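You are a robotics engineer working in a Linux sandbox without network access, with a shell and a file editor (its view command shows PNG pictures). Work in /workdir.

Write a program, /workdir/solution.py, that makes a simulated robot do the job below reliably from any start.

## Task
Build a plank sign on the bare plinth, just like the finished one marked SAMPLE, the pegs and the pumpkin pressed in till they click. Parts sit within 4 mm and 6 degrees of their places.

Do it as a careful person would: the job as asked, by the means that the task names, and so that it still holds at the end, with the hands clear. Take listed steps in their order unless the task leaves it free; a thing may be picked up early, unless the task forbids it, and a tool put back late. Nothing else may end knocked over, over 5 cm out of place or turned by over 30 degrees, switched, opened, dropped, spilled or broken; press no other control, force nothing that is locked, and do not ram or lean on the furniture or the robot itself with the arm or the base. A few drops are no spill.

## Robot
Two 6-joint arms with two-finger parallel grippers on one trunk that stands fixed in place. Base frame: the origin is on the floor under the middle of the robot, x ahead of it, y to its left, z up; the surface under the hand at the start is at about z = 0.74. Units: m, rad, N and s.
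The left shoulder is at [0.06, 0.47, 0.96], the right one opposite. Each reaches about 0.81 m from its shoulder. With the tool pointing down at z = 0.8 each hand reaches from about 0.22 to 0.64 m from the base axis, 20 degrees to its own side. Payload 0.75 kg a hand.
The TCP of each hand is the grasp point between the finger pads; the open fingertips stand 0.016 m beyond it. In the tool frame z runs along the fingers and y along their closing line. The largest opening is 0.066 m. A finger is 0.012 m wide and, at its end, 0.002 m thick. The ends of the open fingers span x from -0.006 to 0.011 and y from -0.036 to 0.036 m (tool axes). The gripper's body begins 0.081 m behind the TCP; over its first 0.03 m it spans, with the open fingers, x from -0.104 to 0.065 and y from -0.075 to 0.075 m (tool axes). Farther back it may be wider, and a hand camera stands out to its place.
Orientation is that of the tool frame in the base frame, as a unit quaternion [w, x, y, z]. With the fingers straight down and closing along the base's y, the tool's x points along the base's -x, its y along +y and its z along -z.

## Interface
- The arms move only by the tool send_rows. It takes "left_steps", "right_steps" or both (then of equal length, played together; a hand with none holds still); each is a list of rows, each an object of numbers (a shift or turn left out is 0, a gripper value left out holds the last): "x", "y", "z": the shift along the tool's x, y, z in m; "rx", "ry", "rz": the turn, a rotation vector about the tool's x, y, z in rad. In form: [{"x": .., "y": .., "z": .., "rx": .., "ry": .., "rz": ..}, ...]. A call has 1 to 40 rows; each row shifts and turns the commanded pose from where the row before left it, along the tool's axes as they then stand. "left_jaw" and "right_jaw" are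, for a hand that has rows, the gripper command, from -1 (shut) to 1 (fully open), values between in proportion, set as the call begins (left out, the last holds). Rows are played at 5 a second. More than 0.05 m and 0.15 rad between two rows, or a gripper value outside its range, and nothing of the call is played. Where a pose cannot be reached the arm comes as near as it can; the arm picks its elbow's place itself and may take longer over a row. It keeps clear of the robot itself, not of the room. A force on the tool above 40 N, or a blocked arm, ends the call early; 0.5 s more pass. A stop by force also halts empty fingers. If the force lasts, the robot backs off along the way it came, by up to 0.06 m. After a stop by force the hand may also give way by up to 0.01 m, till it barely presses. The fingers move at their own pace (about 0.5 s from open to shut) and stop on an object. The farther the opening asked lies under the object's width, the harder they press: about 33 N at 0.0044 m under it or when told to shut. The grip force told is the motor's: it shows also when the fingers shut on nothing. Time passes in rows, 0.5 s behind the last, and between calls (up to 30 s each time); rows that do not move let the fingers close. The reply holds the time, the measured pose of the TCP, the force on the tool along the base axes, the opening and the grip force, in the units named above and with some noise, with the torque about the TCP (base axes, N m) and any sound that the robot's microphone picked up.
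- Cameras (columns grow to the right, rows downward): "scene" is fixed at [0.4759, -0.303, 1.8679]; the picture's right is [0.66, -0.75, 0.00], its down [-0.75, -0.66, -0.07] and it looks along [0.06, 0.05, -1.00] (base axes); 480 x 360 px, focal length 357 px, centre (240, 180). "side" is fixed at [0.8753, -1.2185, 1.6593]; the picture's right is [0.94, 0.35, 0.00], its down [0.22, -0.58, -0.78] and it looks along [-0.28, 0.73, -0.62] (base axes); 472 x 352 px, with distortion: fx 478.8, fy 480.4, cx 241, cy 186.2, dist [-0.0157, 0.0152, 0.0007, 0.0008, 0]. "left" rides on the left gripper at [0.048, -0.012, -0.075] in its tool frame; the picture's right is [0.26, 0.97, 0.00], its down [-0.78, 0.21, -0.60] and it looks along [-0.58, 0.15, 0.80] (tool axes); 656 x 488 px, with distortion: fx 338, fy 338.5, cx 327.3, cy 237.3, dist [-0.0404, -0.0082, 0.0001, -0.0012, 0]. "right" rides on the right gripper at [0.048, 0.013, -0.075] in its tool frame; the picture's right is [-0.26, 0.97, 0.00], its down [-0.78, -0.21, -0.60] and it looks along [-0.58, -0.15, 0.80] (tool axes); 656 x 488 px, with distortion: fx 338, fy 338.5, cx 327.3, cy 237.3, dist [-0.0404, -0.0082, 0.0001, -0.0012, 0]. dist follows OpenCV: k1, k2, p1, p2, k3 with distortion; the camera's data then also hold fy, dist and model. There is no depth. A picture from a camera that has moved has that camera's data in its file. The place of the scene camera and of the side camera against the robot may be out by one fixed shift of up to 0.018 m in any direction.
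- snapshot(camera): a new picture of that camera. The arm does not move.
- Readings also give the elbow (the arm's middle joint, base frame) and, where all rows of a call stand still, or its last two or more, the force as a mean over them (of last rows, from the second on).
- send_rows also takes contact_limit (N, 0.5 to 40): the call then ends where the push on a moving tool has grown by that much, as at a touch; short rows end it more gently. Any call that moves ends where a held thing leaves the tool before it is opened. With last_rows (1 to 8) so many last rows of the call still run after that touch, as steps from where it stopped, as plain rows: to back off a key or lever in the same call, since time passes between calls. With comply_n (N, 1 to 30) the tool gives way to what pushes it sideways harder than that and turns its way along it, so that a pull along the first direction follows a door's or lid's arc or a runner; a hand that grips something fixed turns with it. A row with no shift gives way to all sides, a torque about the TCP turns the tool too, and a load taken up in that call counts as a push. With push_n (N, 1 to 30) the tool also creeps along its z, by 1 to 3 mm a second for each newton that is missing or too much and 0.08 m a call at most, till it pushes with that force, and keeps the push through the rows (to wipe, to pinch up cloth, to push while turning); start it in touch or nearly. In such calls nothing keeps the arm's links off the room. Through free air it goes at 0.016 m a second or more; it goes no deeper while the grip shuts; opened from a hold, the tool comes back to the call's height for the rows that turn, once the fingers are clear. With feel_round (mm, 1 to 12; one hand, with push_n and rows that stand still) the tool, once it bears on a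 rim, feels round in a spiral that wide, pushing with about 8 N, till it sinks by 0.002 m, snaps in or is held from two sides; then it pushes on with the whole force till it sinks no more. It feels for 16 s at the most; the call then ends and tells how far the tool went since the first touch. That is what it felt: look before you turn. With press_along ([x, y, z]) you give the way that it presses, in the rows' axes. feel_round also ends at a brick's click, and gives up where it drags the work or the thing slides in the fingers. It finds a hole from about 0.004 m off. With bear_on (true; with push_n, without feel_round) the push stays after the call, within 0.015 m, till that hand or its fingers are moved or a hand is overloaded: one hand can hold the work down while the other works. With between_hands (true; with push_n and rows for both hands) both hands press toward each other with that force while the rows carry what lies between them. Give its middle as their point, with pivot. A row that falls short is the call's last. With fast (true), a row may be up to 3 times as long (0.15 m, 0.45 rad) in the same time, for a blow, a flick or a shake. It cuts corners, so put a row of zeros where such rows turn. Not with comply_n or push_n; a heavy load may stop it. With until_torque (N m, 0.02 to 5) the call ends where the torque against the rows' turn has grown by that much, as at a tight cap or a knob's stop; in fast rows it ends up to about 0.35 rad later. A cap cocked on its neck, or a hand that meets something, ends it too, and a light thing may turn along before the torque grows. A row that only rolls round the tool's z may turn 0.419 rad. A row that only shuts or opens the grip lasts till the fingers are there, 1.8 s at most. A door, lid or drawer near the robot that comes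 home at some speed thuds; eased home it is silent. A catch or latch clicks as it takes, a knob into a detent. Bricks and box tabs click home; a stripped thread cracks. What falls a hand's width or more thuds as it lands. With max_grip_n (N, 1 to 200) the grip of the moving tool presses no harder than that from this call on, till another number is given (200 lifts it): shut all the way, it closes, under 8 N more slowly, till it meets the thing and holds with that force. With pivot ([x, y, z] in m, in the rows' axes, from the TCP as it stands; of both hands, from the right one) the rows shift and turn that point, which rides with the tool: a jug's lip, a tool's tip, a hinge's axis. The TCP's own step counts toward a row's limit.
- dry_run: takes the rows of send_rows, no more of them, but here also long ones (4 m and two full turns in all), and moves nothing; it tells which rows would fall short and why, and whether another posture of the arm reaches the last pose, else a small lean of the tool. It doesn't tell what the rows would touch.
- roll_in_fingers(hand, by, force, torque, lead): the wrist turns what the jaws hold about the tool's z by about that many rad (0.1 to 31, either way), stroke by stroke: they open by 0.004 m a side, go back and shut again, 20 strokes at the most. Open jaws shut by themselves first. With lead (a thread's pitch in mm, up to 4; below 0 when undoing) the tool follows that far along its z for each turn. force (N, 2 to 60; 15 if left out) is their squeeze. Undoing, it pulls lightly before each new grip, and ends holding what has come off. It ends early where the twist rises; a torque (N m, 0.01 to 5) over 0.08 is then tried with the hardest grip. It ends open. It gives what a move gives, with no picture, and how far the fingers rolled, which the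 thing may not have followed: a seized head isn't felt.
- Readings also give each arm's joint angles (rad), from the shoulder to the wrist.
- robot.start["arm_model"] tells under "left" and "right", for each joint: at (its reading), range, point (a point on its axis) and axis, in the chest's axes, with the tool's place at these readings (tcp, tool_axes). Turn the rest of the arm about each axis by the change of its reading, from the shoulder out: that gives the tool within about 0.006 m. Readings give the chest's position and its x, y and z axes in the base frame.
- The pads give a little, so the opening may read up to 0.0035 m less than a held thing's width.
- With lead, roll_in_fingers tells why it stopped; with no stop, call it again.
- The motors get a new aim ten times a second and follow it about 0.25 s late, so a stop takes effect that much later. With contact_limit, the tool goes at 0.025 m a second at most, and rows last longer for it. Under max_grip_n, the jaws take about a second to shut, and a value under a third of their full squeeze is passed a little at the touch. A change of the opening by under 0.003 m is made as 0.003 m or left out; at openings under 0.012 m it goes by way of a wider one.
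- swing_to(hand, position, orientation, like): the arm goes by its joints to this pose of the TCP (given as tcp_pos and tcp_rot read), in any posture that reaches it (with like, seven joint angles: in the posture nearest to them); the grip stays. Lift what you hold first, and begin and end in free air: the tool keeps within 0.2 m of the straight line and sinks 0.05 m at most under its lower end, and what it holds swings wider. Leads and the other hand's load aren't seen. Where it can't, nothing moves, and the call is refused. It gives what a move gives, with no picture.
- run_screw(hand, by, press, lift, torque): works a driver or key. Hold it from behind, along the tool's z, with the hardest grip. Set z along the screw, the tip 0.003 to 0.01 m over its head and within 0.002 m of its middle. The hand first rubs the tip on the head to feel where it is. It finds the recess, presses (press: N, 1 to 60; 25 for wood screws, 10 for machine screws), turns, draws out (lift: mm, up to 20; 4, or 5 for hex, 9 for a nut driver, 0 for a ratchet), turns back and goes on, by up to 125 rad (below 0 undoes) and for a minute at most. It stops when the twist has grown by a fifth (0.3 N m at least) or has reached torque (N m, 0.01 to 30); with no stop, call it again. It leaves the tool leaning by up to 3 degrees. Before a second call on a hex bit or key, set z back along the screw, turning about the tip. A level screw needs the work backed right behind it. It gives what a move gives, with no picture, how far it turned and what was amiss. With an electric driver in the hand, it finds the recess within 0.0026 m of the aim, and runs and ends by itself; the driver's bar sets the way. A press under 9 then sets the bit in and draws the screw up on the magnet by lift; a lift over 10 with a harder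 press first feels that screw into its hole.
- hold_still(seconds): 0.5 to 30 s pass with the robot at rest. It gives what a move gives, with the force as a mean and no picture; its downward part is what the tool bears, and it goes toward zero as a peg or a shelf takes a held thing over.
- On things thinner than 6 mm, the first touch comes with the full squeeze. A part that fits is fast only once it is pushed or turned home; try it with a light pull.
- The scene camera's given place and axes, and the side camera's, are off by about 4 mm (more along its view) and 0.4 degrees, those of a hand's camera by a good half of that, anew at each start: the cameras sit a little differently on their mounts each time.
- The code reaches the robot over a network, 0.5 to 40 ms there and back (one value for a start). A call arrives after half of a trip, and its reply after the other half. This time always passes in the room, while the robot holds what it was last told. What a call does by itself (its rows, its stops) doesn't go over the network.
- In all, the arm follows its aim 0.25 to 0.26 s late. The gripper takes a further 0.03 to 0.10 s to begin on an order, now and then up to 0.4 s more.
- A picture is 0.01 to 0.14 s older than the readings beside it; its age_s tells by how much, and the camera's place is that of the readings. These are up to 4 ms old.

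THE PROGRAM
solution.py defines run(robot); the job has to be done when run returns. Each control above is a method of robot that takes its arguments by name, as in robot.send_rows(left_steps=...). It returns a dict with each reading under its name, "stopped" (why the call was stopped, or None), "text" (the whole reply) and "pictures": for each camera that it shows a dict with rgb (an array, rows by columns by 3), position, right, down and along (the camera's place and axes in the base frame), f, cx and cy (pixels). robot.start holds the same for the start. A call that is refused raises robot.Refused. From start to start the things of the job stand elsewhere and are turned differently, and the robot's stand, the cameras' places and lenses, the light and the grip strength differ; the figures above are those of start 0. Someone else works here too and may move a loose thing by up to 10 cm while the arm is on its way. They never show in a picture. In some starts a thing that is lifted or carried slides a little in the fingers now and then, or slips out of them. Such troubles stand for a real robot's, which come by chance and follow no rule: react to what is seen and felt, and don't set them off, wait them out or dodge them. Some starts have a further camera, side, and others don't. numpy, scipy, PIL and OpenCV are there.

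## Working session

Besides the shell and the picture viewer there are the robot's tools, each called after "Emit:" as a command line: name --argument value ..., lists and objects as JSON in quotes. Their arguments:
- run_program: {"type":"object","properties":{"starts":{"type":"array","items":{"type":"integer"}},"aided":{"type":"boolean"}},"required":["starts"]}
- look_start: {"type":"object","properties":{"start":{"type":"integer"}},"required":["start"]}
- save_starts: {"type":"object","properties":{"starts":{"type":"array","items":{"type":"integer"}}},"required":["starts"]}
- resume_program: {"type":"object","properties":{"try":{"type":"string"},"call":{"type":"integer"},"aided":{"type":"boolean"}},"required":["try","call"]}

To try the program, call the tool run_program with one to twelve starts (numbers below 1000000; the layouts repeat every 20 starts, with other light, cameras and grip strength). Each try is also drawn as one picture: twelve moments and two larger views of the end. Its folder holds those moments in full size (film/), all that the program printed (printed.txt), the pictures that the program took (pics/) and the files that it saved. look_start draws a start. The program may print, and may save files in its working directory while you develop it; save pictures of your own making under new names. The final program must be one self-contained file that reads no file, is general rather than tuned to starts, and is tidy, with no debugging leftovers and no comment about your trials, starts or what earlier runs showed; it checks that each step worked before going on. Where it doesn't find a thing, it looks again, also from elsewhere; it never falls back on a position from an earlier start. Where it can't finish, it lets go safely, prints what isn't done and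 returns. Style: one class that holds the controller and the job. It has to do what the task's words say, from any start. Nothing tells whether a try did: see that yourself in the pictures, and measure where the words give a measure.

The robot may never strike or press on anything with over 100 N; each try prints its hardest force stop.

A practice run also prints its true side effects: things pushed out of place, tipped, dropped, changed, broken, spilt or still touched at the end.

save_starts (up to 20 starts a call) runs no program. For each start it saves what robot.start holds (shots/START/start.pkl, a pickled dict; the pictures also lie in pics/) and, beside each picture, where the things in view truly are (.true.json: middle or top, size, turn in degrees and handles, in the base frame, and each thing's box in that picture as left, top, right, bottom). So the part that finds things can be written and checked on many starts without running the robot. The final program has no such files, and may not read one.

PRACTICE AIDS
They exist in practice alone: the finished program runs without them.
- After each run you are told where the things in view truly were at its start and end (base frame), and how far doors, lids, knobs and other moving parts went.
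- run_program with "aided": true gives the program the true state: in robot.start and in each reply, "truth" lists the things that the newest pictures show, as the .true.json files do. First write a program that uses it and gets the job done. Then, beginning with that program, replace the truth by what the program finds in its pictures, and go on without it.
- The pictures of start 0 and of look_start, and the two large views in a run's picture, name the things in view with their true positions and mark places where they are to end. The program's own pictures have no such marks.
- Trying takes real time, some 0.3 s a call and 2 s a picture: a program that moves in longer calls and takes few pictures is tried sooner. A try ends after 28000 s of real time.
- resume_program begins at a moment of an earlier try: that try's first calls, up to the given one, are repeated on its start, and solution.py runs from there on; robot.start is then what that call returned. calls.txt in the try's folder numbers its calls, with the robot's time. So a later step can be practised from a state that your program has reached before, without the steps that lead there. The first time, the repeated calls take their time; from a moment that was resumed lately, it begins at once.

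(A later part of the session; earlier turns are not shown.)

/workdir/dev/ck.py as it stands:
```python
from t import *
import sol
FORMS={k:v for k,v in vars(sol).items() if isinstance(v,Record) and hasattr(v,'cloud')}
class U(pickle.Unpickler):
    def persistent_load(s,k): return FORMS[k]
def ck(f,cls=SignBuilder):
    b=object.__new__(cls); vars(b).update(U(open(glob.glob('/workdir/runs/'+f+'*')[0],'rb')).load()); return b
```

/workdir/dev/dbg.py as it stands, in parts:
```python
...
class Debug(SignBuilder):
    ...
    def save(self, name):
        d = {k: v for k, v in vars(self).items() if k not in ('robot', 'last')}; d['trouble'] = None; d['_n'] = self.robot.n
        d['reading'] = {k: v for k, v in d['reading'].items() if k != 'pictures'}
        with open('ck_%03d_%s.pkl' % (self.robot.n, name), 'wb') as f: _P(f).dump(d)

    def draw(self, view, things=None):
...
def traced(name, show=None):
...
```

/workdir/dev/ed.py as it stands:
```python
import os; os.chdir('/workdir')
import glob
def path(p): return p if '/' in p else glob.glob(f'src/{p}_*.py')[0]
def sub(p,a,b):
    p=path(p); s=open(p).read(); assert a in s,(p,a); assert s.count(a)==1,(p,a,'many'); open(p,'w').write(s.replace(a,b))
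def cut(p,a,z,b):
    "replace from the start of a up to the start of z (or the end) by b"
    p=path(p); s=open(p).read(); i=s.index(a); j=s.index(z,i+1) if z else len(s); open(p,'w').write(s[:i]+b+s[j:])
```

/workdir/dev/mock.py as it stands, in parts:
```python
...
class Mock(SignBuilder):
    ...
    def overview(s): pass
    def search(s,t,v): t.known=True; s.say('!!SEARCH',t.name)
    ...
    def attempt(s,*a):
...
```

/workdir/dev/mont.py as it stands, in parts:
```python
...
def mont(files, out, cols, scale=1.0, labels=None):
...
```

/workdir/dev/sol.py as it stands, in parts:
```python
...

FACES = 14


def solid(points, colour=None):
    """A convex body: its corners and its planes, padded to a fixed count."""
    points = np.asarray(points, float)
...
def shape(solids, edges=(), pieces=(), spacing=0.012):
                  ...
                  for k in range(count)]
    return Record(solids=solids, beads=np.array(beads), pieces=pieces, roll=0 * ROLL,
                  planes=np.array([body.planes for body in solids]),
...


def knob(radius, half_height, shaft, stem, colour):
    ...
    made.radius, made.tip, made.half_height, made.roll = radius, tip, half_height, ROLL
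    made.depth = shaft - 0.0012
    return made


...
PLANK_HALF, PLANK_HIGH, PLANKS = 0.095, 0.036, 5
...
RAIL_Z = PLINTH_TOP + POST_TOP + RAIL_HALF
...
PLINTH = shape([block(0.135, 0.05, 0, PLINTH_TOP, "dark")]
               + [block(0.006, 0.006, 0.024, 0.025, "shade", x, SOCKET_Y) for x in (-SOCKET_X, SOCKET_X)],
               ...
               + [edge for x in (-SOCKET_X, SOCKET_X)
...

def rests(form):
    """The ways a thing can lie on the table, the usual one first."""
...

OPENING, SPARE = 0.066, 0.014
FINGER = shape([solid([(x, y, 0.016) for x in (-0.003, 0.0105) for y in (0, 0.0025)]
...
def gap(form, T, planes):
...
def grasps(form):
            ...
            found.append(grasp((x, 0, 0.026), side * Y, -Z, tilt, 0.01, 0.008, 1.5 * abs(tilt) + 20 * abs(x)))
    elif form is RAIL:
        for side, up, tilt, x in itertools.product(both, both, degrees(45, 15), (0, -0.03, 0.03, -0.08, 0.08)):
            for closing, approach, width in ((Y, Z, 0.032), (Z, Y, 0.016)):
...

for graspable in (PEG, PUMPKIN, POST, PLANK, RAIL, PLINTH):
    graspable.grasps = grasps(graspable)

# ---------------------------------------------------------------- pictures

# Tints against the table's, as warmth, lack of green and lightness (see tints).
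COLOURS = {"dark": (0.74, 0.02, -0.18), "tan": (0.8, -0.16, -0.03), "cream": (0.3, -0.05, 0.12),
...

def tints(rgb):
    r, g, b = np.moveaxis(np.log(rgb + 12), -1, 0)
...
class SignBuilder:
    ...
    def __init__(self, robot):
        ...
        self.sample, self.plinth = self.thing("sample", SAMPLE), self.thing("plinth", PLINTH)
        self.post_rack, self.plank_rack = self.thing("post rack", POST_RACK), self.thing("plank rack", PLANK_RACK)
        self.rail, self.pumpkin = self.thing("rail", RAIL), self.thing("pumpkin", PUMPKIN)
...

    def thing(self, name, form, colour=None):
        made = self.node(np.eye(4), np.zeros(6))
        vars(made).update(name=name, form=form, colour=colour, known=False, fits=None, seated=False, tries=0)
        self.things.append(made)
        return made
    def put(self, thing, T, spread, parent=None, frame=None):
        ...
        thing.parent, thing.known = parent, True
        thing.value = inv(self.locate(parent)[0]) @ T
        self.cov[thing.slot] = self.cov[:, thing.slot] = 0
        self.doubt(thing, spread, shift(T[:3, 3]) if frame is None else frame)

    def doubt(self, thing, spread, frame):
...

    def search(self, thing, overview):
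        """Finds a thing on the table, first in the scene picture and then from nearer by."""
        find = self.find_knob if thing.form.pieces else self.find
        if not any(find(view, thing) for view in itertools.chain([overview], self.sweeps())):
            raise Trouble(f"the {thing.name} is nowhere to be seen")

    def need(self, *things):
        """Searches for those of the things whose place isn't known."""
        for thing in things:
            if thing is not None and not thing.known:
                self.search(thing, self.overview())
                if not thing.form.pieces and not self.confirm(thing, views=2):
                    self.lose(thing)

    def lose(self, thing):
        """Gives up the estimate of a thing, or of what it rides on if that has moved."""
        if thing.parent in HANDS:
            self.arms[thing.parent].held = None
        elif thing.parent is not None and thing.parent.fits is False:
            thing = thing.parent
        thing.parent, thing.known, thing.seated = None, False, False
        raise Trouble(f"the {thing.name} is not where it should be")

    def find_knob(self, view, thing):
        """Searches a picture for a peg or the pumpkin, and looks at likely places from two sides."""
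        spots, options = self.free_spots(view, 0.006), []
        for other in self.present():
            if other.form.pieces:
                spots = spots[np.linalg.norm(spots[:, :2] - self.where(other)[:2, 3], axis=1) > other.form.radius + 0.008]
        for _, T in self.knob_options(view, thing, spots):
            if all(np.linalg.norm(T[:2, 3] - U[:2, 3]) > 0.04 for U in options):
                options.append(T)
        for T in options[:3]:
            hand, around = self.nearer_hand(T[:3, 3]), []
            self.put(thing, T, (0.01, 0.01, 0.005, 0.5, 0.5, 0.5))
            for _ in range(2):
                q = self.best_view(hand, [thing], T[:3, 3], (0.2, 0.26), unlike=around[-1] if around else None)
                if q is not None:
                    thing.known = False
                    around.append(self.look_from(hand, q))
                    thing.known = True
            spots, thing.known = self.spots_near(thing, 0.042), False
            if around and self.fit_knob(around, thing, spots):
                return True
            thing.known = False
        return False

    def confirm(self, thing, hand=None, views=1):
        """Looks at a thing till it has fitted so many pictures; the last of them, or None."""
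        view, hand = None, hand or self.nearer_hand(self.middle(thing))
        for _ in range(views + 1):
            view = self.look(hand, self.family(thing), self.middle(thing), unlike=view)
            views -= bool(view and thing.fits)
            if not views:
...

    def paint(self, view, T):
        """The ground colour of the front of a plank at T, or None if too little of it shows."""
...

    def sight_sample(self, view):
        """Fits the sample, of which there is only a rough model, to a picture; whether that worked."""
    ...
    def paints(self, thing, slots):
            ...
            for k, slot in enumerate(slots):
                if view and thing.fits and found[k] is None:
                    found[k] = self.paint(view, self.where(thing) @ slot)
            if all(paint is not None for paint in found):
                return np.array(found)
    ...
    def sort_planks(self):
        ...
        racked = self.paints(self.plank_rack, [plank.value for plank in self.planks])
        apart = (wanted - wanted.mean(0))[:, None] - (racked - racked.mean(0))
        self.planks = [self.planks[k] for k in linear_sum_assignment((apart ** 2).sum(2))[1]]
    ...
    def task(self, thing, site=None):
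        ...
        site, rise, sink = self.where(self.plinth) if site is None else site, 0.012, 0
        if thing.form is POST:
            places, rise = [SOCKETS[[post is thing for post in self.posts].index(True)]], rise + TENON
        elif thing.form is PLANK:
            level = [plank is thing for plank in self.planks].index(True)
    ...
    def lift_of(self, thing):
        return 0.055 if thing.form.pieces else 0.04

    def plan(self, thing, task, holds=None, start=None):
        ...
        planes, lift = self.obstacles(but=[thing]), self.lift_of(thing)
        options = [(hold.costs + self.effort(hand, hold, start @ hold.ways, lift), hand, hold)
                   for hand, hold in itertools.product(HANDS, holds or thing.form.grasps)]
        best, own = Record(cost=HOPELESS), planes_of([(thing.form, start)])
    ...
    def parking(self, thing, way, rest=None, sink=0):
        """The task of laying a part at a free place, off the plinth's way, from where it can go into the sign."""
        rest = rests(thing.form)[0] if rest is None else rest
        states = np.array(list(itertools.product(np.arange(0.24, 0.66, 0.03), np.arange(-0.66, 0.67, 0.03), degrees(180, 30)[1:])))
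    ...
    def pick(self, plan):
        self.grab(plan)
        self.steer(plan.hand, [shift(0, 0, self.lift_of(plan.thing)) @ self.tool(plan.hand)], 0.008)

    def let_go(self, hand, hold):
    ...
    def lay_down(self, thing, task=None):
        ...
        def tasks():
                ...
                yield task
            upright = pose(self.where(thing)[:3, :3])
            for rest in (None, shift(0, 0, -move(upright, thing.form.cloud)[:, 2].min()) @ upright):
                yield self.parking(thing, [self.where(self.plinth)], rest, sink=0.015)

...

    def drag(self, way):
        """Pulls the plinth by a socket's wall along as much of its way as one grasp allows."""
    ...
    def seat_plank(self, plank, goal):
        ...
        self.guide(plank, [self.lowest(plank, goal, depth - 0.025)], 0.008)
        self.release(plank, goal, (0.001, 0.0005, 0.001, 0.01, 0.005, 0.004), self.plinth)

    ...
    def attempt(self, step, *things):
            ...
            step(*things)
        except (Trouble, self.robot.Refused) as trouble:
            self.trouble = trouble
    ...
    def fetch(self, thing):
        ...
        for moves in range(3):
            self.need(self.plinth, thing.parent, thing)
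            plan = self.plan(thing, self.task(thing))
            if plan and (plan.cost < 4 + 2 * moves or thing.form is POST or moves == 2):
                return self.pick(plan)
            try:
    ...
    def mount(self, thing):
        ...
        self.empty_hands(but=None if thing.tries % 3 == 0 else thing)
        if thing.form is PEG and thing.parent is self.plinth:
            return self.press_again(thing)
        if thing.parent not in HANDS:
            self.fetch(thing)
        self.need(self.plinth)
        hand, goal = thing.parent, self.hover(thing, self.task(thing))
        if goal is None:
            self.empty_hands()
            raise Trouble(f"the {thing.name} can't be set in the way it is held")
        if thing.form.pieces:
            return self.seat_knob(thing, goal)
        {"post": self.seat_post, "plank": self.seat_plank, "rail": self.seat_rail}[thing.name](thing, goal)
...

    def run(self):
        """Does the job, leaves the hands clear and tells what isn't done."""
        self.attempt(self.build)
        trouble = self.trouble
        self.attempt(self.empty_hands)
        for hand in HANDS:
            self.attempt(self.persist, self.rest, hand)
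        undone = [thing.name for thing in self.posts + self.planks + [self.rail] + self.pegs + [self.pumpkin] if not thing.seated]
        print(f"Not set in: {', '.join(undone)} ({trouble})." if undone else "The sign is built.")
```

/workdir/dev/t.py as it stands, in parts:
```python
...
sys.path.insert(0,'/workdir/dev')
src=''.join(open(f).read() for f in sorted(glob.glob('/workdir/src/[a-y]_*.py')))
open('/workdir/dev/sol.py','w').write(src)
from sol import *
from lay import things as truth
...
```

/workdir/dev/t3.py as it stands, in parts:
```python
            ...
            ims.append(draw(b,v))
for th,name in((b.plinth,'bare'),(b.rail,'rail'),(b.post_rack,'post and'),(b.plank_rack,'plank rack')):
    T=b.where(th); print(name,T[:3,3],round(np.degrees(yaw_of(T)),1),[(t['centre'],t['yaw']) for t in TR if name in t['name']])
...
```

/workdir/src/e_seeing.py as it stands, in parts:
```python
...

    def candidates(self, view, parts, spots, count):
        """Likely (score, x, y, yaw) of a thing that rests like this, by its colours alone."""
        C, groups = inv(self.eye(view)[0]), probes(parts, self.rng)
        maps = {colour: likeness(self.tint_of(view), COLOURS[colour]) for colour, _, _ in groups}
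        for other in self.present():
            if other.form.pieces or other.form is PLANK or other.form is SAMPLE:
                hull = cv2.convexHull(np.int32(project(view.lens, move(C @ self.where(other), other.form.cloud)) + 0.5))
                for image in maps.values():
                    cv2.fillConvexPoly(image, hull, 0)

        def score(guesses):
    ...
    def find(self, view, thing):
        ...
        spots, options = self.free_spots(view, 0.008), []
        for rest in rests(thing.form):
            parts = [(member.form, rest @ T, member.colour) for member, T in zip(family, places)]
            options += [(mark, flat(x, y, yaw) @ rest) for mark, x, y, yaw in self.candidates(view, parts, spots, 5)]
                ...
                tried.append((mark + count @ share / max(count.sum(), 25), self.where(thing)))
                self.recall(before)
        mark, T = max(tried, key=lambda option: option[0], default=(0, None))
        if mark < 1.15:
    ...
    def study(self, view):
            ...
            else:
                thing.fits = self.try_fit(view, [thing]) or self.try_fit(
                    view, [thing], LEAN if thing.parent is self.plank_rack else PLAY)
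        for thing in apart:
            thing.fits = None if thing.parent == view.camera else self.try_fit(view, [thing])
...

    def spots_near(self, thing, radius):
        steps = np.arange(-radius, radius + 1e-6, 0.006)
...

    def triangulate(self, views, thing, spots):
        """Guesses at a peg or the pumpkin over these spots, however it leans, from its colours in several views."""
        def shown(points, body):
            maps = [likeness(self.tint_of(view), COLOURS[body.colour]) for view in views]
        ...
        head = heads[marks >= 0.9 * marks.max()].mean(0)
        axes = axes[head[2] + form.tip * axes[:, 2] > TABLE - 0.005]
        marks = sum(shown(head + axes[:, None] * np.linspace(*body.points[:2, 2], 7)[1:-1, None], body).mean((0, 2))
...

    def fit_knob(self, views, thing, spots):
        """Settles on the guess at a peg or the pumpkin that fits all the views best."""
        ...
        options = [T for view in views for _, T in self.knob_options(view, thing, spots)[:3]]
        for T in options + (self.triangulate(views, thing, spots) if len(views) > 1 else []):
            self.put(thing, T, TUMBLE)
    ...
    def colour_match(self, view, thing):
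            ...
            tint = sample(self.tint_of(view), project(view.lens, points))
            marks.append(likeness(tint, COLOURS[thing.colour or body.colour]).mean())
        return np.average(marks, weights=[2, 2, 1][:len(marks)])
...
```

```bash
cd /workdir/dev; cat > e_.py <<'E'
from ed import *
cut('e','        def shown(points, body):','        axes = axes[head[2]','''        def shown(points, body, blur=1):
            maps = [likeness(self.tint_of(view), COLOURS[body.colour]) for view in views]
            maps = [cv2.GaussianBlur(image, (0, 0), blur) - cv2.blur(image, (6 * blur + 19,) * 2) for image in maps]
            return np.array([sample(image, project(view.lens, move(inv(self.eye(view)[0]), points)))
                             for image, view in zip(maps, views)])

        form, axes, found = thing.form, unit(self.rng.normal(size=(600, 3))), [Z]
        heads = spots[:, None] + np.outer(np.arange(0.012, 0.07, 0.003), Z)
        marks = np.maximum(shown(heads, form.solids[0], int(800 * form.radius)), 0.01).prod(0)
        head = heads[marks >= 0.85 * marks.max()].mean(0)
''')
cut('g','            hand, around = self.nearer_hand(T[:3, 3]), []','    def confirm','''            self.put(thing, T, (0.01, 0.01, 0.005, 0.5, 0.5, 0.5))
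            hand, spots, around, found = self.nearer_hand(T[:3, 3]), self.spots_near(thing, 0.042), [], False
            while len(around) < 2 or found and len(around) < 4 and self.shaft_points(around, thing) < 10:
                q = self.best_view(hand, [thing], self.where(thing)[:3, 3], (0.2, 0.26), unlike=(around or [None])[-1])
                if q is None:
                    break
                thing.known = False
                around.append(self.look_from(hand, q))
                found = len(around) > 1 and self.fit_knob(around, thing, spots)
            thing.known = found
            if found:
                return True
        return False

    def shaft_points(self, views, thing):
        outlines = [self.outline(view, [thing]) for view in views]
        return sum((marks.slop < 0.4 * marks.slop.max()).sum() for marks in outlines if marks)

''')
sub('e',"for T in options + (self.triangulate(views, thing, spots) if len(views) > 1 else []):","for T in options + self.triangulate(views, thing, spots):")
E
python e_.py; python t8.py 2>&1 | cut -c1-170;  python t7.py 039_start61 039_start32 037_start49 037_start41 | cut -c1-150; cat o1.txt o2.txt
```

```text
[ 0.411 -0.08   0.119] [210. 189. 159.] [-0.01   0.021 -0.02 ]
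[ 0.416 -0.092  0.016] [152. 133. 107.] [-0.076  0.013 -0.051]
[ 0.305 -0.372  0.792] [0. 0. 1.] [ 0.305 -0.371  0.788] [-0.04  -0.036  0.999] [(array([41]), array([0.799])), (array([44]), array([0.909]))] [np.float64(0.4749594792723
[ 0.305 -0.372  0.792] [-0.298  0.618  0.727] [ 0.304 -0.369  0.788] [-0.423  0.521  0.741] [(array([36]), array([0.696])), (array([35]), array([0.684]))] [np.float64(0.6
[ 0.305 -0.372  0.792] [-0.317  0.915  0.25 ] [ 0.306 -0.374  0.791] [-0.146  0.66   0.737] [(array([48]), array([0.591])), (array([51]), array([0.482]))] [np.float64(0.3
[ 0.305 -0.372  0.792] [-0.148 -0.986 -0.077] [ 0.305 -0.371  0.788] [ 0.085 -0.991 -0.099] [(array([47]), array([0.661])), (array([31]), array([0.773]))] [np.float64(0.4
[ 0.305 -0.372  0.792] [-0.155  0.84  -0.52 ] [ 0.305 -0.37   0.787] [-0.199  0.888 -0.415] [(array([49]), array([0.769])), (array([39]), array([0.605]))] [np.float64(0.4
[ 0.303 -0.369  0.787] [0. 0. 1.] [ 0.304 -0.37   0.788] [-0.076  0.056  0.996] [(array([40]), array([0.838])), (array([43]), array([0.866]))] [np.float64(0.4471611063927
039_start61 pumpkin True [ 0.269 -0.315  0.761] [-0.927 -0.348  0.138] -> [ 0.268 -0.321  0.764] [-0.551 -0.818 -0.166] 10.3
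039_start61 peg True [ 0.551 -0.479  0.754] [ 0.677 -0.735  0.036] -> [ 0.548 -0.479  0.755] [ 0.632 -0.77   0.094] 12.1
039_start61 peg True [ 0.294 -0.34   0.753] [-0.885  0.434  0.169] -> [ 0.306 -0.367  0.787] [-0.259  0.028  0.965] 10.8
039_start32 pumpkin True [ 0.545 -0.371  0.76 ] [-0.998 -0.064 -0.017] -> [ 0.548 -0.371  0.762] [-0.995 -0.045  0.089] 14.5
039_start32 peg True [ 0.368 -0.209  0.755] [ 0.89  -0.449  0.081] -> [ 0.369 -0.209  0.755] [ 0.884 -0.456  0.105] 18.4
039_start32 peg True [ 0.678 -0.453  0.755] [-0.461 -0.885  0.073] -> [ 0.678 -0.455  0.755] [-0.465 -0.881  0.087] 11.9
037_start49 pumpkin True [ 0.505 -0.211  0.762] [ 0.673 -0.735  0.078] -> [ 0.506 -0.213  0.762] [ 0.67  -0.736  0.099] 19.7
037_start49 peg True [ 0.503 -0.461  0.787] [-0.001 -0.072  0.997] -> [ 0.505 -0.461  0.787] [ 0.    -0.073  0.997] 12.6
037_start49 peg True [ 0.389 -0.141  0.756] [-0.115  0.987  0.114] -> [ 0.39  -0.142  0.756] [-0.111  0.987  0.113] 12.7
037_start41 pumpkin True [ 0.268 -0.315  0.762] [-0.699 -0.708  0.103] -> [ 0.266 -0.316  0.764] [-0.702 -0.7    0.131] 19.1
037_start41 peg True [ 0.303 -0.369  0.789] [-0.05  -0.023  0.999] -> [ 0.305 -0.369  0.788] [-0.051 -0.026  0.998] 10.0
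037_start41 peg True [ 0.546 -0.478  0.756] [ 0.619 -0.777  0.115] -> [ 0.545 -0.477  0.756] [ 0.617 -0.778  0.122] 9.5
0 ok cpu 188 sim 617 snaps 54 | PARK | PARK | DRAG 20 ->0.35 -0.03 152   plak l c2.9 t20 SKEW20   plak l c1.9 t20 SKEW8 | PARK
10 ok cpu 142 sim 594 snaps 51 | PARK | DRAG 30 ->0.27 0.05 90 | DRAG 6 ->0.27 0.02 93   plak l c2.1 t0 SKEW16   plak l c1.1 t0 SKEW4
```

```bash
cd /workdir; grep -h "STOP\|HEARD" runs/0[23]*/log.txt | sed 's/[0-9.]\+/N/g' | sort | uniq -c | sort -rn | head; grep -l "left the\|leaves" runs/*/log.txt; for r in runs/0[23]*; do echo -n "$(basename $r):$(grep -c '> pick' $r/log.txt 2>/dev/null) "; done; echo; grep -B6 -A14 "left the" runs/037_start41/log.txt | cut -c1-170; cat dev/o1.txt dev/o2.txt
```

```text
      8    STOP N stopped in row N (right hand): the force on the tool passed its limit at N N (the readings are from after the stop); the commanded pose is now the measured one
      4    HEARD N snap
      1    STOP N stopped in row N (right hand): the force on the tool passed its limit at N N (the readings are from after the stop) (hand on the other arm); the commanded pose is now the measured one
      1    STOP N stopped in row N (left hand): the held thing left the tool; the commanded pose is now the measured one
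      1    STOP N stopped in row N (left hand): the force on the tool passed its limit at N N (the readings are from after the stop); the commanded pose is now the measured one
      1    HEARD N thud
runs/037_start41/log.txt
020_start24:0 021_start26:1 022_start26:0 022_start31:0 023_start26:0 024_start26:0 024_start31:0 025_start26:1 026_start26:0 027_start26:0 028_start26:0 029_start26:0 030_start26:0 031_start26:0 032_start26:0 033_start26:8 034_start26:5 035_start24:13 035_start26:20 036_start41:0 036_start49:0 037_start41:13 037_start49:7 038_start49:1 039_start32:17 039_start61:22 
> pick @138 t=418
  hold left cost 0.4 at [0. 0. 0.] z [ 0.26  0.   -0.97] y [ 0. -1.  0.] skew 0
  see 141 left d 0.2mm 0.0deg ok: 2 bad: []
  settle 144 tries 1 left 0.9
  settle 145 tries 1 left 1.0
  shut 146 w 31.2 grip 29.100
   STOP 147 stopped in row 6 (left hand): the held thing left the tool; the commanded pose is now the measured one
! pick Trouble('the left arm was stopped: stopped in row 6 (left hand): the held thing left the tool; the commanded pose is now the measured one')
!! 147 the left arm was stopped: stopped in row 6 (left hand): the held thing left the tool; the commanded pose is now the measured one @ mount>mount>fetch>pick>steer>fol
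> recover left @147 t=443
!! 148 the rail is not where it should be @ lose
> recover right @149 t=445
> mount rail @149 t=445
> search rail @151 t=448
> find rail @151 t=448
< find (True, array([0.454, 0.507, 0.748]), 180) cpu 0.9
  see 154 left d 0.7mm 0.0deg ok: 4 bad: []
  see 156 left d 0.7mm 0.1deg ok: 2 bad: []
> pick @156 t=458
  hold left cost 0.4 at [0. 0. 0.] z [ 0.26  0.   -0.97] y [ 0. -1.  0.] skew 0
  see 158 left d 0.3mm 0.1deg ok: 2 bad: []
  settle 161 tries 1 left 1.6
  settle 162 tries 1 left 1.0
0 ok cpu 188 sim 617 snaps 54 | PARK | PARK | DRAG 20 ->0.35 -0.03 152   plak l c2.9 t20 SKEW20   plak l c1.9 t20 SKEW8 | PARK
10 ok cpu 142 sim 594 snaps 51 | PARK | DRAG 30 ->0.27 0.05 90 | DRAG 6 ->0.27 0.02 93   plak l c2.1 t0 SKEW16   plak l c1.1 t0 SKEW4
```

```bash
cd /workdir; cat dev/mont.py | head -20; python - <<'E'
import sys; sys.path.insert(0,'dev')
from mont import mont
r='runs/039_start61/pics/'
mont([r+x for x in ('009_left.png','024_left.png','584_right.png','604_right.png')],'dev/a.png',2,0.85,['a','b','c','d'])
E
cat dev/o1.txt dev/o2.txt | tail -n +2
```

```text
import sys, cv2, numpy as np, os
def mont(files, out, cols, scale=1.0, labels=None):
    ims=[cv2.imread(f) if isinstance(f,str) else f for f in files]
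    h=max(i.shape[0] for i in ims); w=max(i.shape[1] for i in ims)
    rows=(len(ims)+cols-1)//cols
    M=np.zeros((rows*h,cols*w,3),np.uint8)
    for k,i in enumerate(ims):
        r,c=divmod(k,cols); M[r*h:r*h+i.shape[0],c*w:c*w+i.shape[1]]=i
        cv2.putText(M,str(labels[k] if labels else k),(c*w+3,r*h+16),cv2.FONT_HERSHEY_SIMPLEX,0.55,(0,255,255),2)
    if scale!=1: M=cv2.resize(M,None,fx=scale,fy=scale,interpolation=cv2.INTER_AREA if scale<1 else cv2.INTER_CUBIC)
    cv2.imwrite(out,M)
1 ok cpu 95 sim 634 snaps 53 | PARK | DRAG 17 ->0.34 0.00 -1 | DRAG 5 ->0.34 0.00 -1 | PARK
2 ok cpu 76 sim 610 snaps 53 | PARK | PARK | DRAG 20 ->0.35 0.03 25 | DRAG 3 ->0.35 0.05 22
10 ok cpu 142 sim 594 snaps 51 | PARK | DRAG 30 ->0.27 0.05 90 | DRAG 6 ->0.27 0.02 93   plak l c2.1 t0 SKEW16   plak l c1.1 t0 SKEW4
11 ok cpu 139 sim 669 snaps 53 | PARK | PARK | DRAG 16 ->0.28 0.04 87   plak l c0.9 t0 SKEW4   plak l c3.5 t10 SKEW24   plak l c1.9 t0 SKEW16 | PARK | PARK
```

View /workdir/dev/a.png

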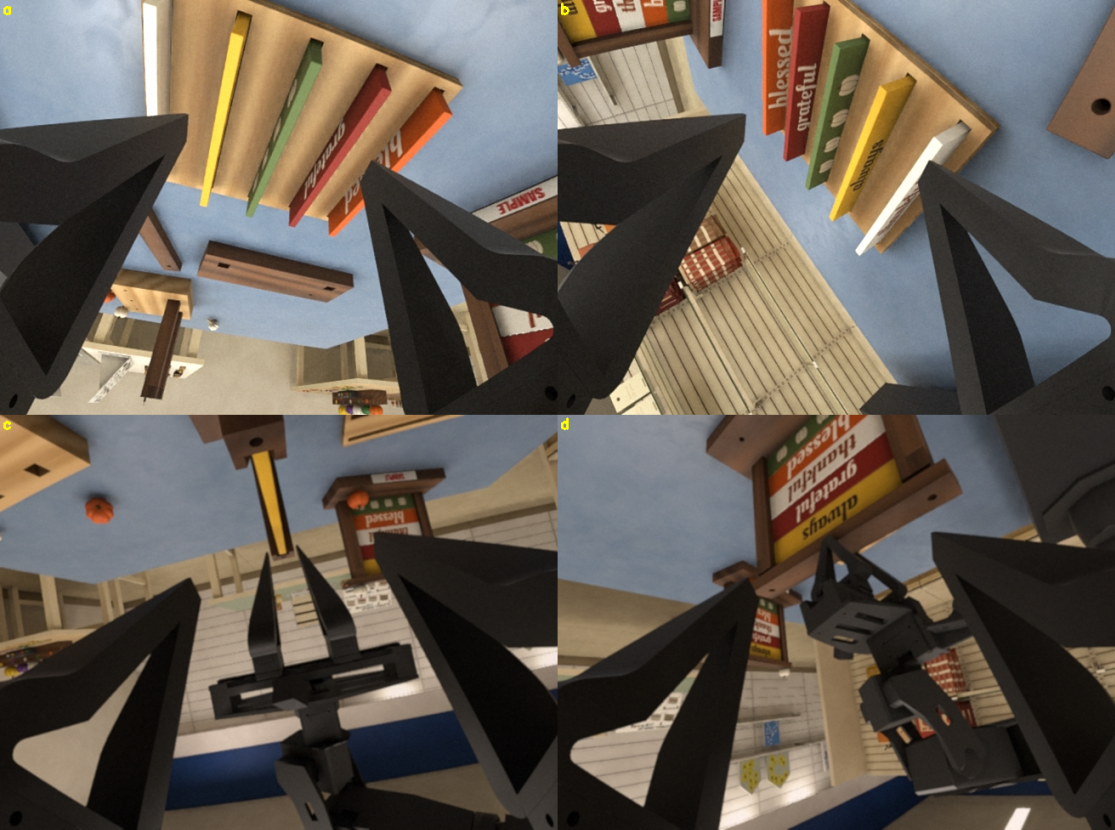

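```bash
cd /workdir/dev; cp -r ../src ../src_ctx8_start; cat > e_.py <<'E'
from ed import *
import re
# colours as constants
p=path('b'); s=open(p).read()
for n in ('dark','tan','cream','shade','orange'): s=s.replace('"%s"'%n,n.upper())
open(p,'w').write(s)
sub('b','''FACES = 14
''','''FACES = 14
# Tints against the table's, as warmth, lack of green and lightness (see tints).
DARK, TAN, CREAM = (0.74, 0.02, -0.18), (0.8, -0.16, -0.03), (0.3, -0.05, 0.12)
SHADE, ORANGE = (0.55, 0.0, -0.62), (1.45, 0.06, -0.12)
''') if 'FACES = 14' in open(path('b')).read() else print('FACES elsewhere')
cut('c','# Tints against','def tints','')
p=path('c'); s=open(p).read().replace('pictures\n\ndef tints','pictures\n\ndef tints'); open(p,'w').write(s)
sub('b','pieces=pieces, roll=0 * ROLL,','pieces=pieces, roll=0 * ROLL, rests=[np.eye(4)],')
sub('b','''    made.depth = shaft - 0.0012
''','''    made.depth = shaft - 0.0012
    made.rests = [shift(0, 0, radius * 0.93) @ turn(-tilt * Y) for tilt in (1.47, 1)] + [shift(0, 0, -tip)]
''')
cut('b','def rests(form):','OPENING, SPARE','''def grounded(form, T):
    """A pose lowered or raised till the shape touches the ground."""
    return shift(0, 0, -move(T, form.cloud)[:, 2].min()) @ T


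for bar, over in ((PLAIN_POST, Y), (POST, Y), (PLANK, X), (RAIL, X)):
    bar.rests = [grounded(bar, turn(angle * over)) for angle in (0, np.pi / 2)]
FACE_UP, FACE_DOWN = (Record(**{**vars(PLANK), "rests": [grounded(PLANK, turn(angle * X))]})
                      for angle in (-np.pi / 2, np.pi / 2))

''')
sub('b','''    elif form is RAIL:
        for side, up,''','''    elif form is FACE_UP or form is FACE_DOWN:
        for side, tilt, x in itertools.product(both, degrees(50, 10), (0, -0.03, 0.03)):
            found.append(grasp((x, 0, PLANK_HIGH / 2), side * Z, -form.rests[0][2, :3], tilt, 0.0015 - 0.006 * abs(tilt),
                               PLANK_HIGH, abs(tilt) + 10 * abs(x)))
    elif form is RAIL:
        for side, up,''')
sub('b','(PEG, PUMPKIN, POST, PLANK, RAIL, PLINTH):','(PEG, PUMPKIN, POST, PLANK, FACE_UP, FACE_DOWN, RAIL, PLINTH):')
sub('d','''    def thing(self, name, form, colour=None):
        made = self.node(np.eye(4), np.zeros(6))
        vars(made).update(name=name, form=form, colour=colour, known=False, fits=None, seated=False, tries=0)
''','''    def thing(self, name, form):
        made = self.node(np.eye(4), np.zeros(6))
        vars(made).update(name=name, form=form, colour=None, home=None, known=False, fits=None, seated=False, tries=0)
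''')
sub('d','''        thing.value = inv(self.locate(parent)[0]) @ T
''','''        thing.value = inv(self.locate(parent)[0]) @ T
        if parent not in HANDS + (None,):
            thing.home = parent, thing.value
''')
# seeing
sub('e','''        maps = {colour: likeness(self.tint_of(view), COLOURS[colour]) for colour, _, _ in groups}
        for other in self.present():
            if other.form.pieces or other.form is PLANK or other.form is SAMPLE:
                hull = cv2.convexHull(np.int32(project(view.lens, move(C @ self.where(other), other.form.cloud)) + 0.5))
                for image in maps.values():
                    cv2.fillConvexPoly(image, hull, 0)
''','''        maps = {colour: self.stain(view, colour) for colour in {group[0] for group in groups}}
''')
sub('e','''    def candidates(self''','''    def stain(self, view, colour):
        """Where a picture shows a colour that no known thing accounts for."""
        image, C = likeness(self.tint_of(view), colour), inv(self.eye(view)[0])
        for thing in self.present():
            points = move(C @ self.where(thing), thing.form.cloud)
            plain = thing.form.solids[0].colour in {DARK, TAN} - {colour} and thing is not self.sample
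            if not plain and points[:, 2].min() > 0.02:
                cv2.fillConvexPoly(image, cv2.convexHull(np.int32(project(view.lens, points) + 0.5)), 0)
        return image

    def candidates(self''')
sub('e','for rest in rests(thing.form):\n            parts','for rest in thing.form.rests:\n            parts')
sub('e','''                thing.fits = self.try_fit(view, [thing]) or self.try_fit(
                    view, [thing], LEAN if thing.parent is self.plank_rack else PLAY)
''','''                thing.fits = (self.try_fit(view, [thing])
                              or self.try_fit(view, [thing], LEAN if thing.parent is self.plank_rack else PLAY)
                              or self.try_fit(view, [thing], enough=FAIR_FIT))
''')
cut('e','    def spots_near(','    def triangulate','''    def resting_poses(self, view, thing, spots):
        """How a part may rest at these spots, by its colours, the likeliest first."""
        options = [(mark, flat(x, y, yaw) @ rest) for rest in thing.form.rests
                   for mark, x, y, yaw in self.candidates(view, [(thing.form, rest, thing.colour)], spots, 3)]
        return [T for mark, T in sorted(options, key=lambda option: -option[0]) if mark > 0.2]

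''')
sub('e','maps = [likeness(self.tint_of(view), COLOURS[body.colour]) for view in views]','maps = [likeness(self.tint_of(view), body.colour) for view in views]')
cut('e','    def fit_knob(','            self.recall(before)\n        if tried','''    def cover(self, views, thing, poses):
        """For each pose of a long part, one near it, leaning or not, that covers its colour in all the views."""
        body, beads = thing.form.solids[0], self.rng.permutation(thing.form.beads)[:80]
        middle, size = body.points.mean(0), np.ptp(body.points, axis=0)
        edges = beads[:, :3] - middle
        points = np.vstack([0.85 * edges, edges + 0.005 * (beads[:, 6:9] + beads[:, 9:12])])
        maps = [(view.lens, inv(self.eye(view)[0]), self.stain(view, thing.colour or body.colour)) for view in views]
        for T in poses:
            def score(guesses):
                at = move(T, middle + guesses[:, None, :3] + points @ Rotation.from_rotvec(-guesses[:, 3:]).as_matrix())
                shown = sum(sample(image, project(lens, move(C, at))) for lens, C, image in maps) / len(maps)
                return shown @ np.repeat([1, -0.6], 80) / 80 - 30 * np.maximum(0, TABLE - at[:, :80, 2].min(1))

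            best = climb(score, np.zeros(6), np.r_[[0.015] * 3, 0.15 + 0.5 * (size > 0.1)], self.rng, 2000, 8)[0]
            yield T @ shift(best[:3]) @ turn(best[3:], middle)

    def fit_part(self, views, thing, spots):
        """Settles on the guess at a loose part that fits all the views best."""
        before, tried, planes = self.memory(), [], self.obstacles(but=[thing])
        poses = [T for view in views for T in self.resting_poses(view, thing, spots)[:3]]
        poses += self.triangulate(views, thing, spots) if thing.form.pieces else list(self.cover(views, thing, poses))
        spread = TUMBLE if thing.form.pieces else TUMBLE / 2
        for T in poses:
            self.put(thing, T, 0 * spread)
            for k, view in enumerate(views + views):
                self.doubt(thing, spread / 6 if k else spread, shift(self.middle(thing)))
                self.fit(view, [thing])
            count, share = np.hstack([self.fit(view, [thing], search=False) for view in views])
            colours = np.mean([self.colour_match(view, thing) for view in views])
            sunk = max(0, -0.003 - gap(thing.form, self.where(thing), planes))
            if count.sum() >= 25 and count @ share / count.sum() > GOOD_FIT and colours > 0.3 and sunk < 0.006:
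                tried.append((count @ share / count.sum() + colours + np.log(count.sum()) / 4 - 50 * sunk, self.memory()))
''')
sub('e','likeness(tint, COLOURS[thing.colour or body.colour])','likeness(tint, thing.colour or body.colour)')
# survey
cut('g','    def search(self','    def shaft_points','''    def search(self, thing, overview):
        """Finds a thing, first in the scene picture and then from nearer by."""
        find = self.find_part if among(thing, self.parts()) else self.find
        if not any(find(view, thing) for view in itertools.chain([overview], self.sweeps())):
            raise Trouble(f"the {thing.name} is nowhere to be seen")

    def parts(self):
        return self.posts + self.planks + [self.rail] + self.pegs + [self.pumpkin]

    def need(self, *things):
        """Looks for those of the things whose place isn't known: where they last stood, then everywhere."""
        for thing in things:
            if thing is None or thing.known:
                continue
            thing.form = {"post": PLAIN_POST, "plank": PLANK}.get(thing.name, thing.form)
            if not self.at_home(thing):
                self.search(thing, self.overview())
                if thing.form is PLANK:
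                    self.orient(thing)
                elif not among(thing, self.parts()) and not self.confirm(thing, views=2):
                    self.lose(thing)

    def at_home(self, thing):
        """Whether a part is seen in the rack or the sign where it last stood."""
        if thing.home:
            parent, place = thing.home
            self.need(parent)
            self.put(thing, self.where(parent) @ place, PLAY, parent)
            if not self.confirm(thing, views=2):
                thing.parent, thing.known, thing.home = None, False, None
        return thing.known

    def lose(self, thing):
        """Gives up the estimate of a thing, or of what it rides on if that has moved."""
        if thing.parent in HANDS:
            self.arms[thing.parent].held = None
        elif thing.parent is not None and thing.parent.fits is False:
            thing = thing.parent
        thing.lay = self.where(thing)[:3, 0]
        thing.parent, thing.known, thing.seated = None, False, False
        raise Trouble(f"the {thing.name} is not where it should be")

    def find_part(self, view, thing):
        """Searches a picture for a loose part, and looks at likely places from several sides."""
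        knob, places = bool(thing.form.pieces), []
        for T in self.resting_poses(view, thing, self.free_spots(view, 0.006)):
            if all(np.linalg.norm(T[:2, 3] - U[:2, 3]) > (0.04 if knob else 0.1) for U in places):
                places.append(T)
        for T in places[:3]:
            self.put(thing, T, 2.5 * TUMBLE)
            steps = np.linspace(-1, 1, 15) * (0.042 if knob else 0.1)
            spots = np.array(list(itertools.product(steps, steps, [TABLE]))) + self.middle(thing) * (1, 1, 0)
            hand, around, found = self.nearer_hand(self.middle(thing)), [], False
            while len(around) < 3 - knob or found and knob and len(around) < 4 and self.shaft_points(around, thing) < 10:
                q = self.best_view(hand, [thing], self.middle(thing), (0.2, 0.26) if knob else (0.28, 0.34),
                                   unlike=(around or [None])[-1])
                if q is None:
                    break
                thing.known = False
                around.append(self.look_from(hand, q))
                found = len(around) >= 3 - knob and self.fit_part(around, thing, spots)
            thing.known = found
            if found:
                return True
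        return False

''')
cut('g','    def paint(self','    def sight_sample','''    def face(self, view, T):
        """The tints, row by row, of the front of a plank at T, or None if too little of it shows."""
        C = self.eye(view)[0]
        points = move(T, [(x, -0.0052, z) for z in np.linspace(0.008, 0.03, 6) for x in np.linspace(-0.08, 0.08, 33)])
        points = points[in_picture(view.lens, move(inv(C), points)) & ~hidden(C[:3, 3], points, self.blinds(view))]
        if len(points) < 50 or unit(C[:3, 3] - T[:3, 3]) @ T[:3, 1] > -0.25:
            return None
        return sample(self.tint_of(view), project(view.lens, move(inv(C), points)))

    def orient(self, plank):
        """Tells a fallen plank's ends by the way it lay before, and its front by the lettering."""
        over = turn(np.pi * X, PLANK_HIGH / 2 * Z)
        if self.where(plank)[:3, 0] @ plank.lay < 0:
            self.rename(plank, turn(np.pi * Z))
        _, back, top = self.where(plank)[2, :3]
        standing = abs(top) > 0.8
        if top < 0 if standing else back > 0:
            self.rename(plank, over)
        if not standing:
            middle, front = self.middle(plank), -self.where(plank)[:3, 1]
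            view = self.look(self.nearer_hand(middle), [plank], middle, facing=front)
            seen = self.face(view, self.where(plank)) if view and plank.fits else None
            if seen is None:
                self.lose(plank)
            plank.form = FACE_UP if np.mean(np.linalg.norm(np.diff(seen, axis=0), axis=1) > 0.1) > 0.08 else FACE_DOWN
            if plank.form is FACE_DOWN:
                self.rename(plank, over)

''')
sub('g','''                if view and thing.fits and found[k] is None:
                    found[k] = self.paint(view, self.where(thing) @ slot)
''','''                seen = self.face(view, self.where(thing) @ slot) if view and thing.fits else None
                if found[k] is None and seen is not None:
                    found[k] = seen[(np.linalg.norm(seen[:, None] - seen, axis=2) < 0.15).sum(1).argmax()]
''')
sub('g','''        apart = (wanted''','''        for plank, colour in zip(self.planks, racked):
            plank.colour = tuple(colour)
        apart = (wanted''')
# planning
sub('h','''        if thing.form is POST:
            places, rise = [SOCKETS''','''        if thing.name == "post":
            places, rise = [SOCKETS''')
sub('h','elif thing.form is PLANK:','elif thing.name == "plank":')
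sub('h','''        return 0.055 if thing.form.pieces else 0.04
''','''        if thing.name == "plank" and thing.parent is self.plinth:
            return TABLE + RAIL_Z + 0.01 - self.where(thing)[2, 3]
        return 0.055 if thing.form.pieces else 0.04
''')
sub('h','''        options = [(hold.costs + self.effort(hand, hold, start @ hold.ways, lift), hand, hold)
''','''        whim = 0.4 * max(0, thing.tries - 1)
        options = [(hold.costs + self.effort(hand, hold, start @ hold.ways, lift) + self.rng.uniform(0, whim), hand, hold)
''')
sub('h','rest = rests(thing.form)[0] if rest is None else rest','rest = thing.form.rests[0] if rest is None else rest')
# handling
sub('i','''        self.grab(plan)
        self.steer(plan.hand, [shift(0, 0, self.lift_of(plan.thing)) @ self.tool(plan.hand)], 0.008)
''','''        lift = self.lift_of(plan.thing)
        self.grab(plan)
        self.steer(plan.hand, [shift(0, 0, lift) @ self.tool(plan.hand)], 0.008)
''')
sub('i','''            upright = pose(self.where(thing)[:3, :3])
            for rest in (None, shift(0, 0, -move(upright, thing.form.cloud)[:, 2].min()) @ upright):
''','''            for rest in thing.form.rests[:1] + [grounded(thing.form, pose(self.where(thing)[:3, :3]))]:
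''')
sub('i','''    def drag(self, way):''','''    def set_down(self, thing):
        """Lowers a held part straight down as far as there is room, and lets go."""
        hand, T = thing.parent, self.where(thing)
        planes, load = self.obstacles(but=[thing], arm=OTHER[hand]), (thing.form, thing.value)
        for _ in range(80):
            if self.room(hand, self.posture_for(thing, shift(0, 0, -0.005) @ T), planes, load=load) > 0:
                T = shift(0, 0, -0.005) @ T
        self.attempt(self.guide, thing, [T], 0.01)
        self.release(thing, T, TUMBLE)

    def drag(self, way):''')
# job
sub('j','except (Trouble, self.robot.Refused) as trouble:','except (Trouble, ValueError, self.robot.Refused) as trouble:')
sub('j','''            self.need(self.plinth, thing.parent, thing)
''','''            self.need(self.plinth, thing.parent, thing)
            if thing.form is PLAIN_POST:
                self.find_groove(thing)
''')
sub('j','''        if thing.form is PEG and thing.parent is self.plinth:
            return self.press_again(thing)
''','''        self.need(thing)
        if thing.form is PEG and thing.parent is self.plinth:
            return self.press_again(thing)
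        if thing.parent is self.plinth and not thing.form.pieces and self.in_place(thing):
            thing.seated = True
            return
''')
cut('j','    def run(self):',None,'''    def run(self):
        """Does the job, leaves the hands clear and tells what isn't done."""
        self.attempt(self.build)
        trouble = self.trouble
        self.attempt(self.persist, self.empty_hands)
        for hand, arm in self.arms.items():
            if arm.held:
                self.attempt(self.set_down, arm.held)
            self.attempt(self.persist, self.rest, hand)
        undone = [part.name for part in self.parts() if not part.seated]
        print(f"Not set in: {', '.join(undone)} ({trouble})." if undone else "The sign is built.")
''')
E
python e_.py; cd ..; grep -n "FACES = \|rests(\|COLOURS\|fit_knob\|find_knob\|knob_options\|spots_near" src/*.py dev/dbg.py dev/mock.py; cat dev/o1.txt dev/o2.txt | cut -c1-300
```

```text
src/b_shapes.py:4:FACES = 14
dev/dbg.py:163:traced('fit_knob', lambda s, r, v, t, *a: (r, s.where(t)[:3, 3], s.where(t)[:3, 2]))
dev/mock.py:14:        s.put(s.sample,flat(max(.79,pr[0,3]+.26),pr[1,3]+.02,np.radians(-78)),sp); s.put(s.rail,P(get('rail')[0])@rests(RAIL)[0],sp)
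dev/mock.py:21:                T=flat(*t['centre'][:2],r.uniform(-np.pi,np.pi))@rests(th.form)[2 if t['tilt']<20 else 0]
0 ok cpu 188 sim 617 snaps 54 | PARK | PARK | DRAG 20 ->0.35 -0.03 152   plak l c2.9 t20 SKEW20   plak l c1.9 t20 SKEW8 | PARK
1 ok cpu 95 sim 634 snaps 53 | PARK | DRAG 17 ->0.34 0.00 -1 | DRAG 5 ->0.34 0.00 -1 | PARK
2 ok cpu 76 sim 610 snaps 53 | PARK | PARK | DRAG 20 ->0.35 0.03 25 | DRAG 3 ->0.35 0.05 22
3 ok cpu 68 sim 573 snaps 51 | PARK | PARK | DRAG 24 ->0.35 -0.09 -40   plak l c2.1 t30 SKEW-8
4 ok cpu 75 sim 617 snaps 51 | PARK | DRAG 15 ->0.36 -0.02 -16 | PARK | PARK
10 ok cpu 142 sim 594 snaps 51 | PARK | DRAG 30 ->0.27 0.05 90 | DRAG 6 ->0.27 0.02 93   plak l c2.1 t0 SKEW16   plak l c1.1 t0 SKEW4
11 ok cpu 139 sim 669 snaps 53 | PARK | PARK | DRAG 16 ->0.28 0.04 87   plak l c0.9 t0 SKEW4   plak l c3.5 t10 SKEW24   plak l c1.9 t0 SKEW16 | PARK | PARK
12 ok cpu 110 sim 680 snaps 52 | PARK | DRAG 21 ->0.39 -0.13 165   plih r c0.0 t0 SKEW8 | PARK | PARK   plak l c3.9 t0 SKEW16   plak r c3.1 t30 SKEW-8 | PARK
13 ok cpu 92 sim 667 snaps 54 | PARK | PARK | PARK | DRAG 20 ->0.29 0.02 86   plak l c0.9 t0 SKEW4 | PARK
```

```bash
cd /workdir/dev; cat > e_.py <<'E'
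from ed import *
sub('b','''            found.append(grasp((x, 0, PLANK_HIGH / 2), side * Z, -form.rests[0][2, :3], tilt, 0.0015 - 0.006 * abs(tilt),
                               PLANK_HIGH, abs(tilt) + 10 * abs(x)))
''','''            found.append(grasp((x, 0, PLANK_HIGH / 2), side * Z, -form.rests[0][2, :3], tilt,
                               (0.0012 - 0.0068 * abs(np.sin(tilt))) / np.cos(tilt), PLANK_HIGH, abs(tilt) + 10 * abs(x)))
''')
sub('b','''    graspable.grasps = grasps(graspable)
''','''    graspable.grasps = grasps(graspable)
PLAIN_POST.grasps = POST.grasps
''')
sub('d','home=None, known=False,','home=None, lay=X,\n                          known=False,')
sub('i','''        self.release(plank, goal, (0.001,''','''        plank.form = PLANK
        self.release(plank, goal, (0.001,''')
cut('j','        self.need(thing)\n        if thing.form is PEG','        self.need(self.plinth)\n        hand, goal','''        if thing.parent not in HANDS:
            self.need(self.plinth, thing.parent, thing)
            if thing.parent is self.plinth and thing.form is PEG:
                return self.press_again(thing)
            if thing.parent is self.plinth and not thing.form.pieces and self.in_place(thing):
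                thing.seated = True
                return
            self.fetch(thing)
''')
sub('dev/dbg.py',"traced('fit_knob'","traced('orient'); traced('at_home', lambda s, r, t: r)\ntraced('fit_part'")
sub('dev/mock.py','rests(RAIL)[0]','RAIL.rests[0]'); sub('dev/mock.py','rests(th.form)[','th.form.rests[')
E
python e_.py; ls; cat > t9.py <<'E'
from t import *
for s in range(20):
    st=pickle.load(open(f'/workdir/shots/{s}/start.pkl','rb')); b=SignBuilder(Record(start=st,Refused=KeyError)); v=b.view_of('scene',st['pictures']['scene']); TR=truth(s); out=[]
    for t,n in ((b.sample,None),(b.post_rack,'post and'),(b.plank_rack,'plank rack'),(b.plinth,'bare'),(b.rail,'rail')):
        r=b.find(v,t); c=[x for x in TR if n and n in x['name']]
        out.append('%s:%s'%(t.name[:7],'--' if not r else '%.0f'%(1e3*np.linalg.norm(b.middle(t)[:2]-c[0]['centre'][:2])) if c else 'y'))
    print(s,*out)
E
cat o1.txt o2.txt | cut -c1-400 | grep -v "^[0-4] \|^1[0-3] "
```

```text
a.png
an1.py
an2.py
b.png
ba.py
ba_004_start0.pkl
ba_006_start7.pkl
ba_006_start8.pkl
build.sh
c.png
ck.py
col.py
dbg.py
e1.py
e2.py
e3.py
e4.py
e5.py
e_.py
ed.py
fit0.py
fit_004_start0.pkl
fit_006_start7.pkl
fit_006_start8.pkl
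id.py
id2.py
id3.py
k1.py
k2.py
k3.py
k4.py
k5.py
k6.py
k7.py
kin.py
lag.py
lay.py
lg.sh
m.py
mo0.txt
mock.py
mock_out.txt
mockall.sh
mont.py
o1.txt
o2.txt
plat.py
r2.py
rectify.py
sol.py
st.py
st2.py
stiff.py
t.py
t1.py
t2.py
t3.py
t4.py
t5.py
t6.py
t7.py
t8.py
v0.py
x0.py
x1.py
x2.py
x3.py
x4.py
x5.py
z.py
5 ok cpu 85 sim 593 snaps 50 | PARK | DRAG 13 ->0.28 0.05 96   plak l c1.2 t0 SKEW8 | PARK   rail r c5.5 t15 SKEW-4
14 ok cpu 69 sim 582 snaps 51 | PARK | DRAG 19 ->0.35 0.01 -10   plak l c1.2 t10 SKEW4
```

```bash
cd /workdir/dev; export OMP_NUM_THREADS=1; timeout 560 python t9.py; cat o1.txt o2.txt | cut -c1-500 | grep -v "^[0-5] \|^1[0-4] "
```

```text
0 sample:y post ra:y plank r:y plinth:y rail:y
1 sample:y post ra:y plank r:-- plinth:y rail:y
2 sample:y post ra:-- plank r:-- plinth:y rail:y
3 sample:y post ra:y plank r:y plinth:y rail:y
4 sample:y post ra:y plank r:y plinth:y rail:y
5 sample:y post ra:y plank r:y plinth:y rail:y
6 sample:y post ra:y plank r:y plinth:y rail:y
7 sample:y post ra:y plank r:y plinth:y rail:y
8 sample:y post ra:y plank r:y plinth:y rail:--
9 sample:y post ra:y plank r:y plinth:y rail:y
10 sample:y post ra:y plank r:-- plinth:y rail:y
11 sample:y post ra:y plank r:y plinth:y rail:y
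12 sample:y post ra:y plank r:y plinth:y rail:y
13 sample:y post ra:-- plank r:y plinth:y rail:y
14 sample:y post ra:y plank r:y plinth:y rail:y
15 sample:y post ra:-- plank r:y plinth:y rail:y
16 sample:y post ra:y plank r:y plinth:y rail:y
17 sample:y post ra:y plank r:y plinth:y rail:y
18 sample:y post ra:y plank r:y plinth:y rail:--
19 sample:y post ra:y plank r:-- plinth:y rail:y
6 ok cpu 129 sim 608 snaps 51 | PARK | DRAG 25 ->0.28 0.04 90   plak l c1.3 t0 SKEW8
15 ok cpu 57 sim 610 snaps 51 | PARK | DRAG 16 ->0.36 -0.18 -19   plak r c3.4 t20 SKEW-16 | PARK   plak l c5.0 t0 SKEW4   plak r c3.4 t30 SKEW-20 | PARK   plak r c3.4 t30 SKEW-20   plak r c2.2 t30 SKEW-4
16 ok cpu 122 sim 590 snaps 51 | DRAG 14 ->0.31 0.08 92 | PARK   plak l c0.8 t0 SKEW4   plak l c3.5 t0 SKEW24   plak l c1.7 t0 SKEW16 | PARK
```

```bash
cd /workdir/dev; cat lay.py | head -12; export OMP_NUM_THREADS=1; sed "s#/workdir/src/#/workdir/src_ctx8_start/#; s#dev/sol.py#dev/sol_old.py#; s#from sol import#from sol_old import#" t.py > t_old.py; sed 's/from t import/from t_old import/' t9.py > t9o.py; timeout 500 python t9o.py | grep -e "--"
```

```text
import json,numpy as np,cv2,sys
def things(start):
    T={}
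    for c in('scene','left','right','side'):
        try: L=json.load(open(f'shots/{start}/pics/000_{c}.true.json'))['things']
        except FileNotFoundError: continue
        for t in L: T[(t['name'],tuple(t['centre']))]=t
    return list(T.values())
if __name__=='__main__':
    ims=[]
    S=270
    for s in range(20):
1 sample:y post ra:y plank r:-- plinth:y rail:y
2 sample:y post ra:-- plank r:-- plinth:y rail:y
8 sample:y post ra:y plank r:y plinth:y rail:--
10 sample:y post ra:y plank r:-- plinth:y rail:y
13 sample:y post ra:-- plank r:y plinth:y rail:y
15 sample:y post ra:-- plank r:y plinth:y rail:y
18 sample:y post ra:y plank r:y plinth:y rail:--
19 sample:y post ra:y plank r:-- plinth:y rail:y
```

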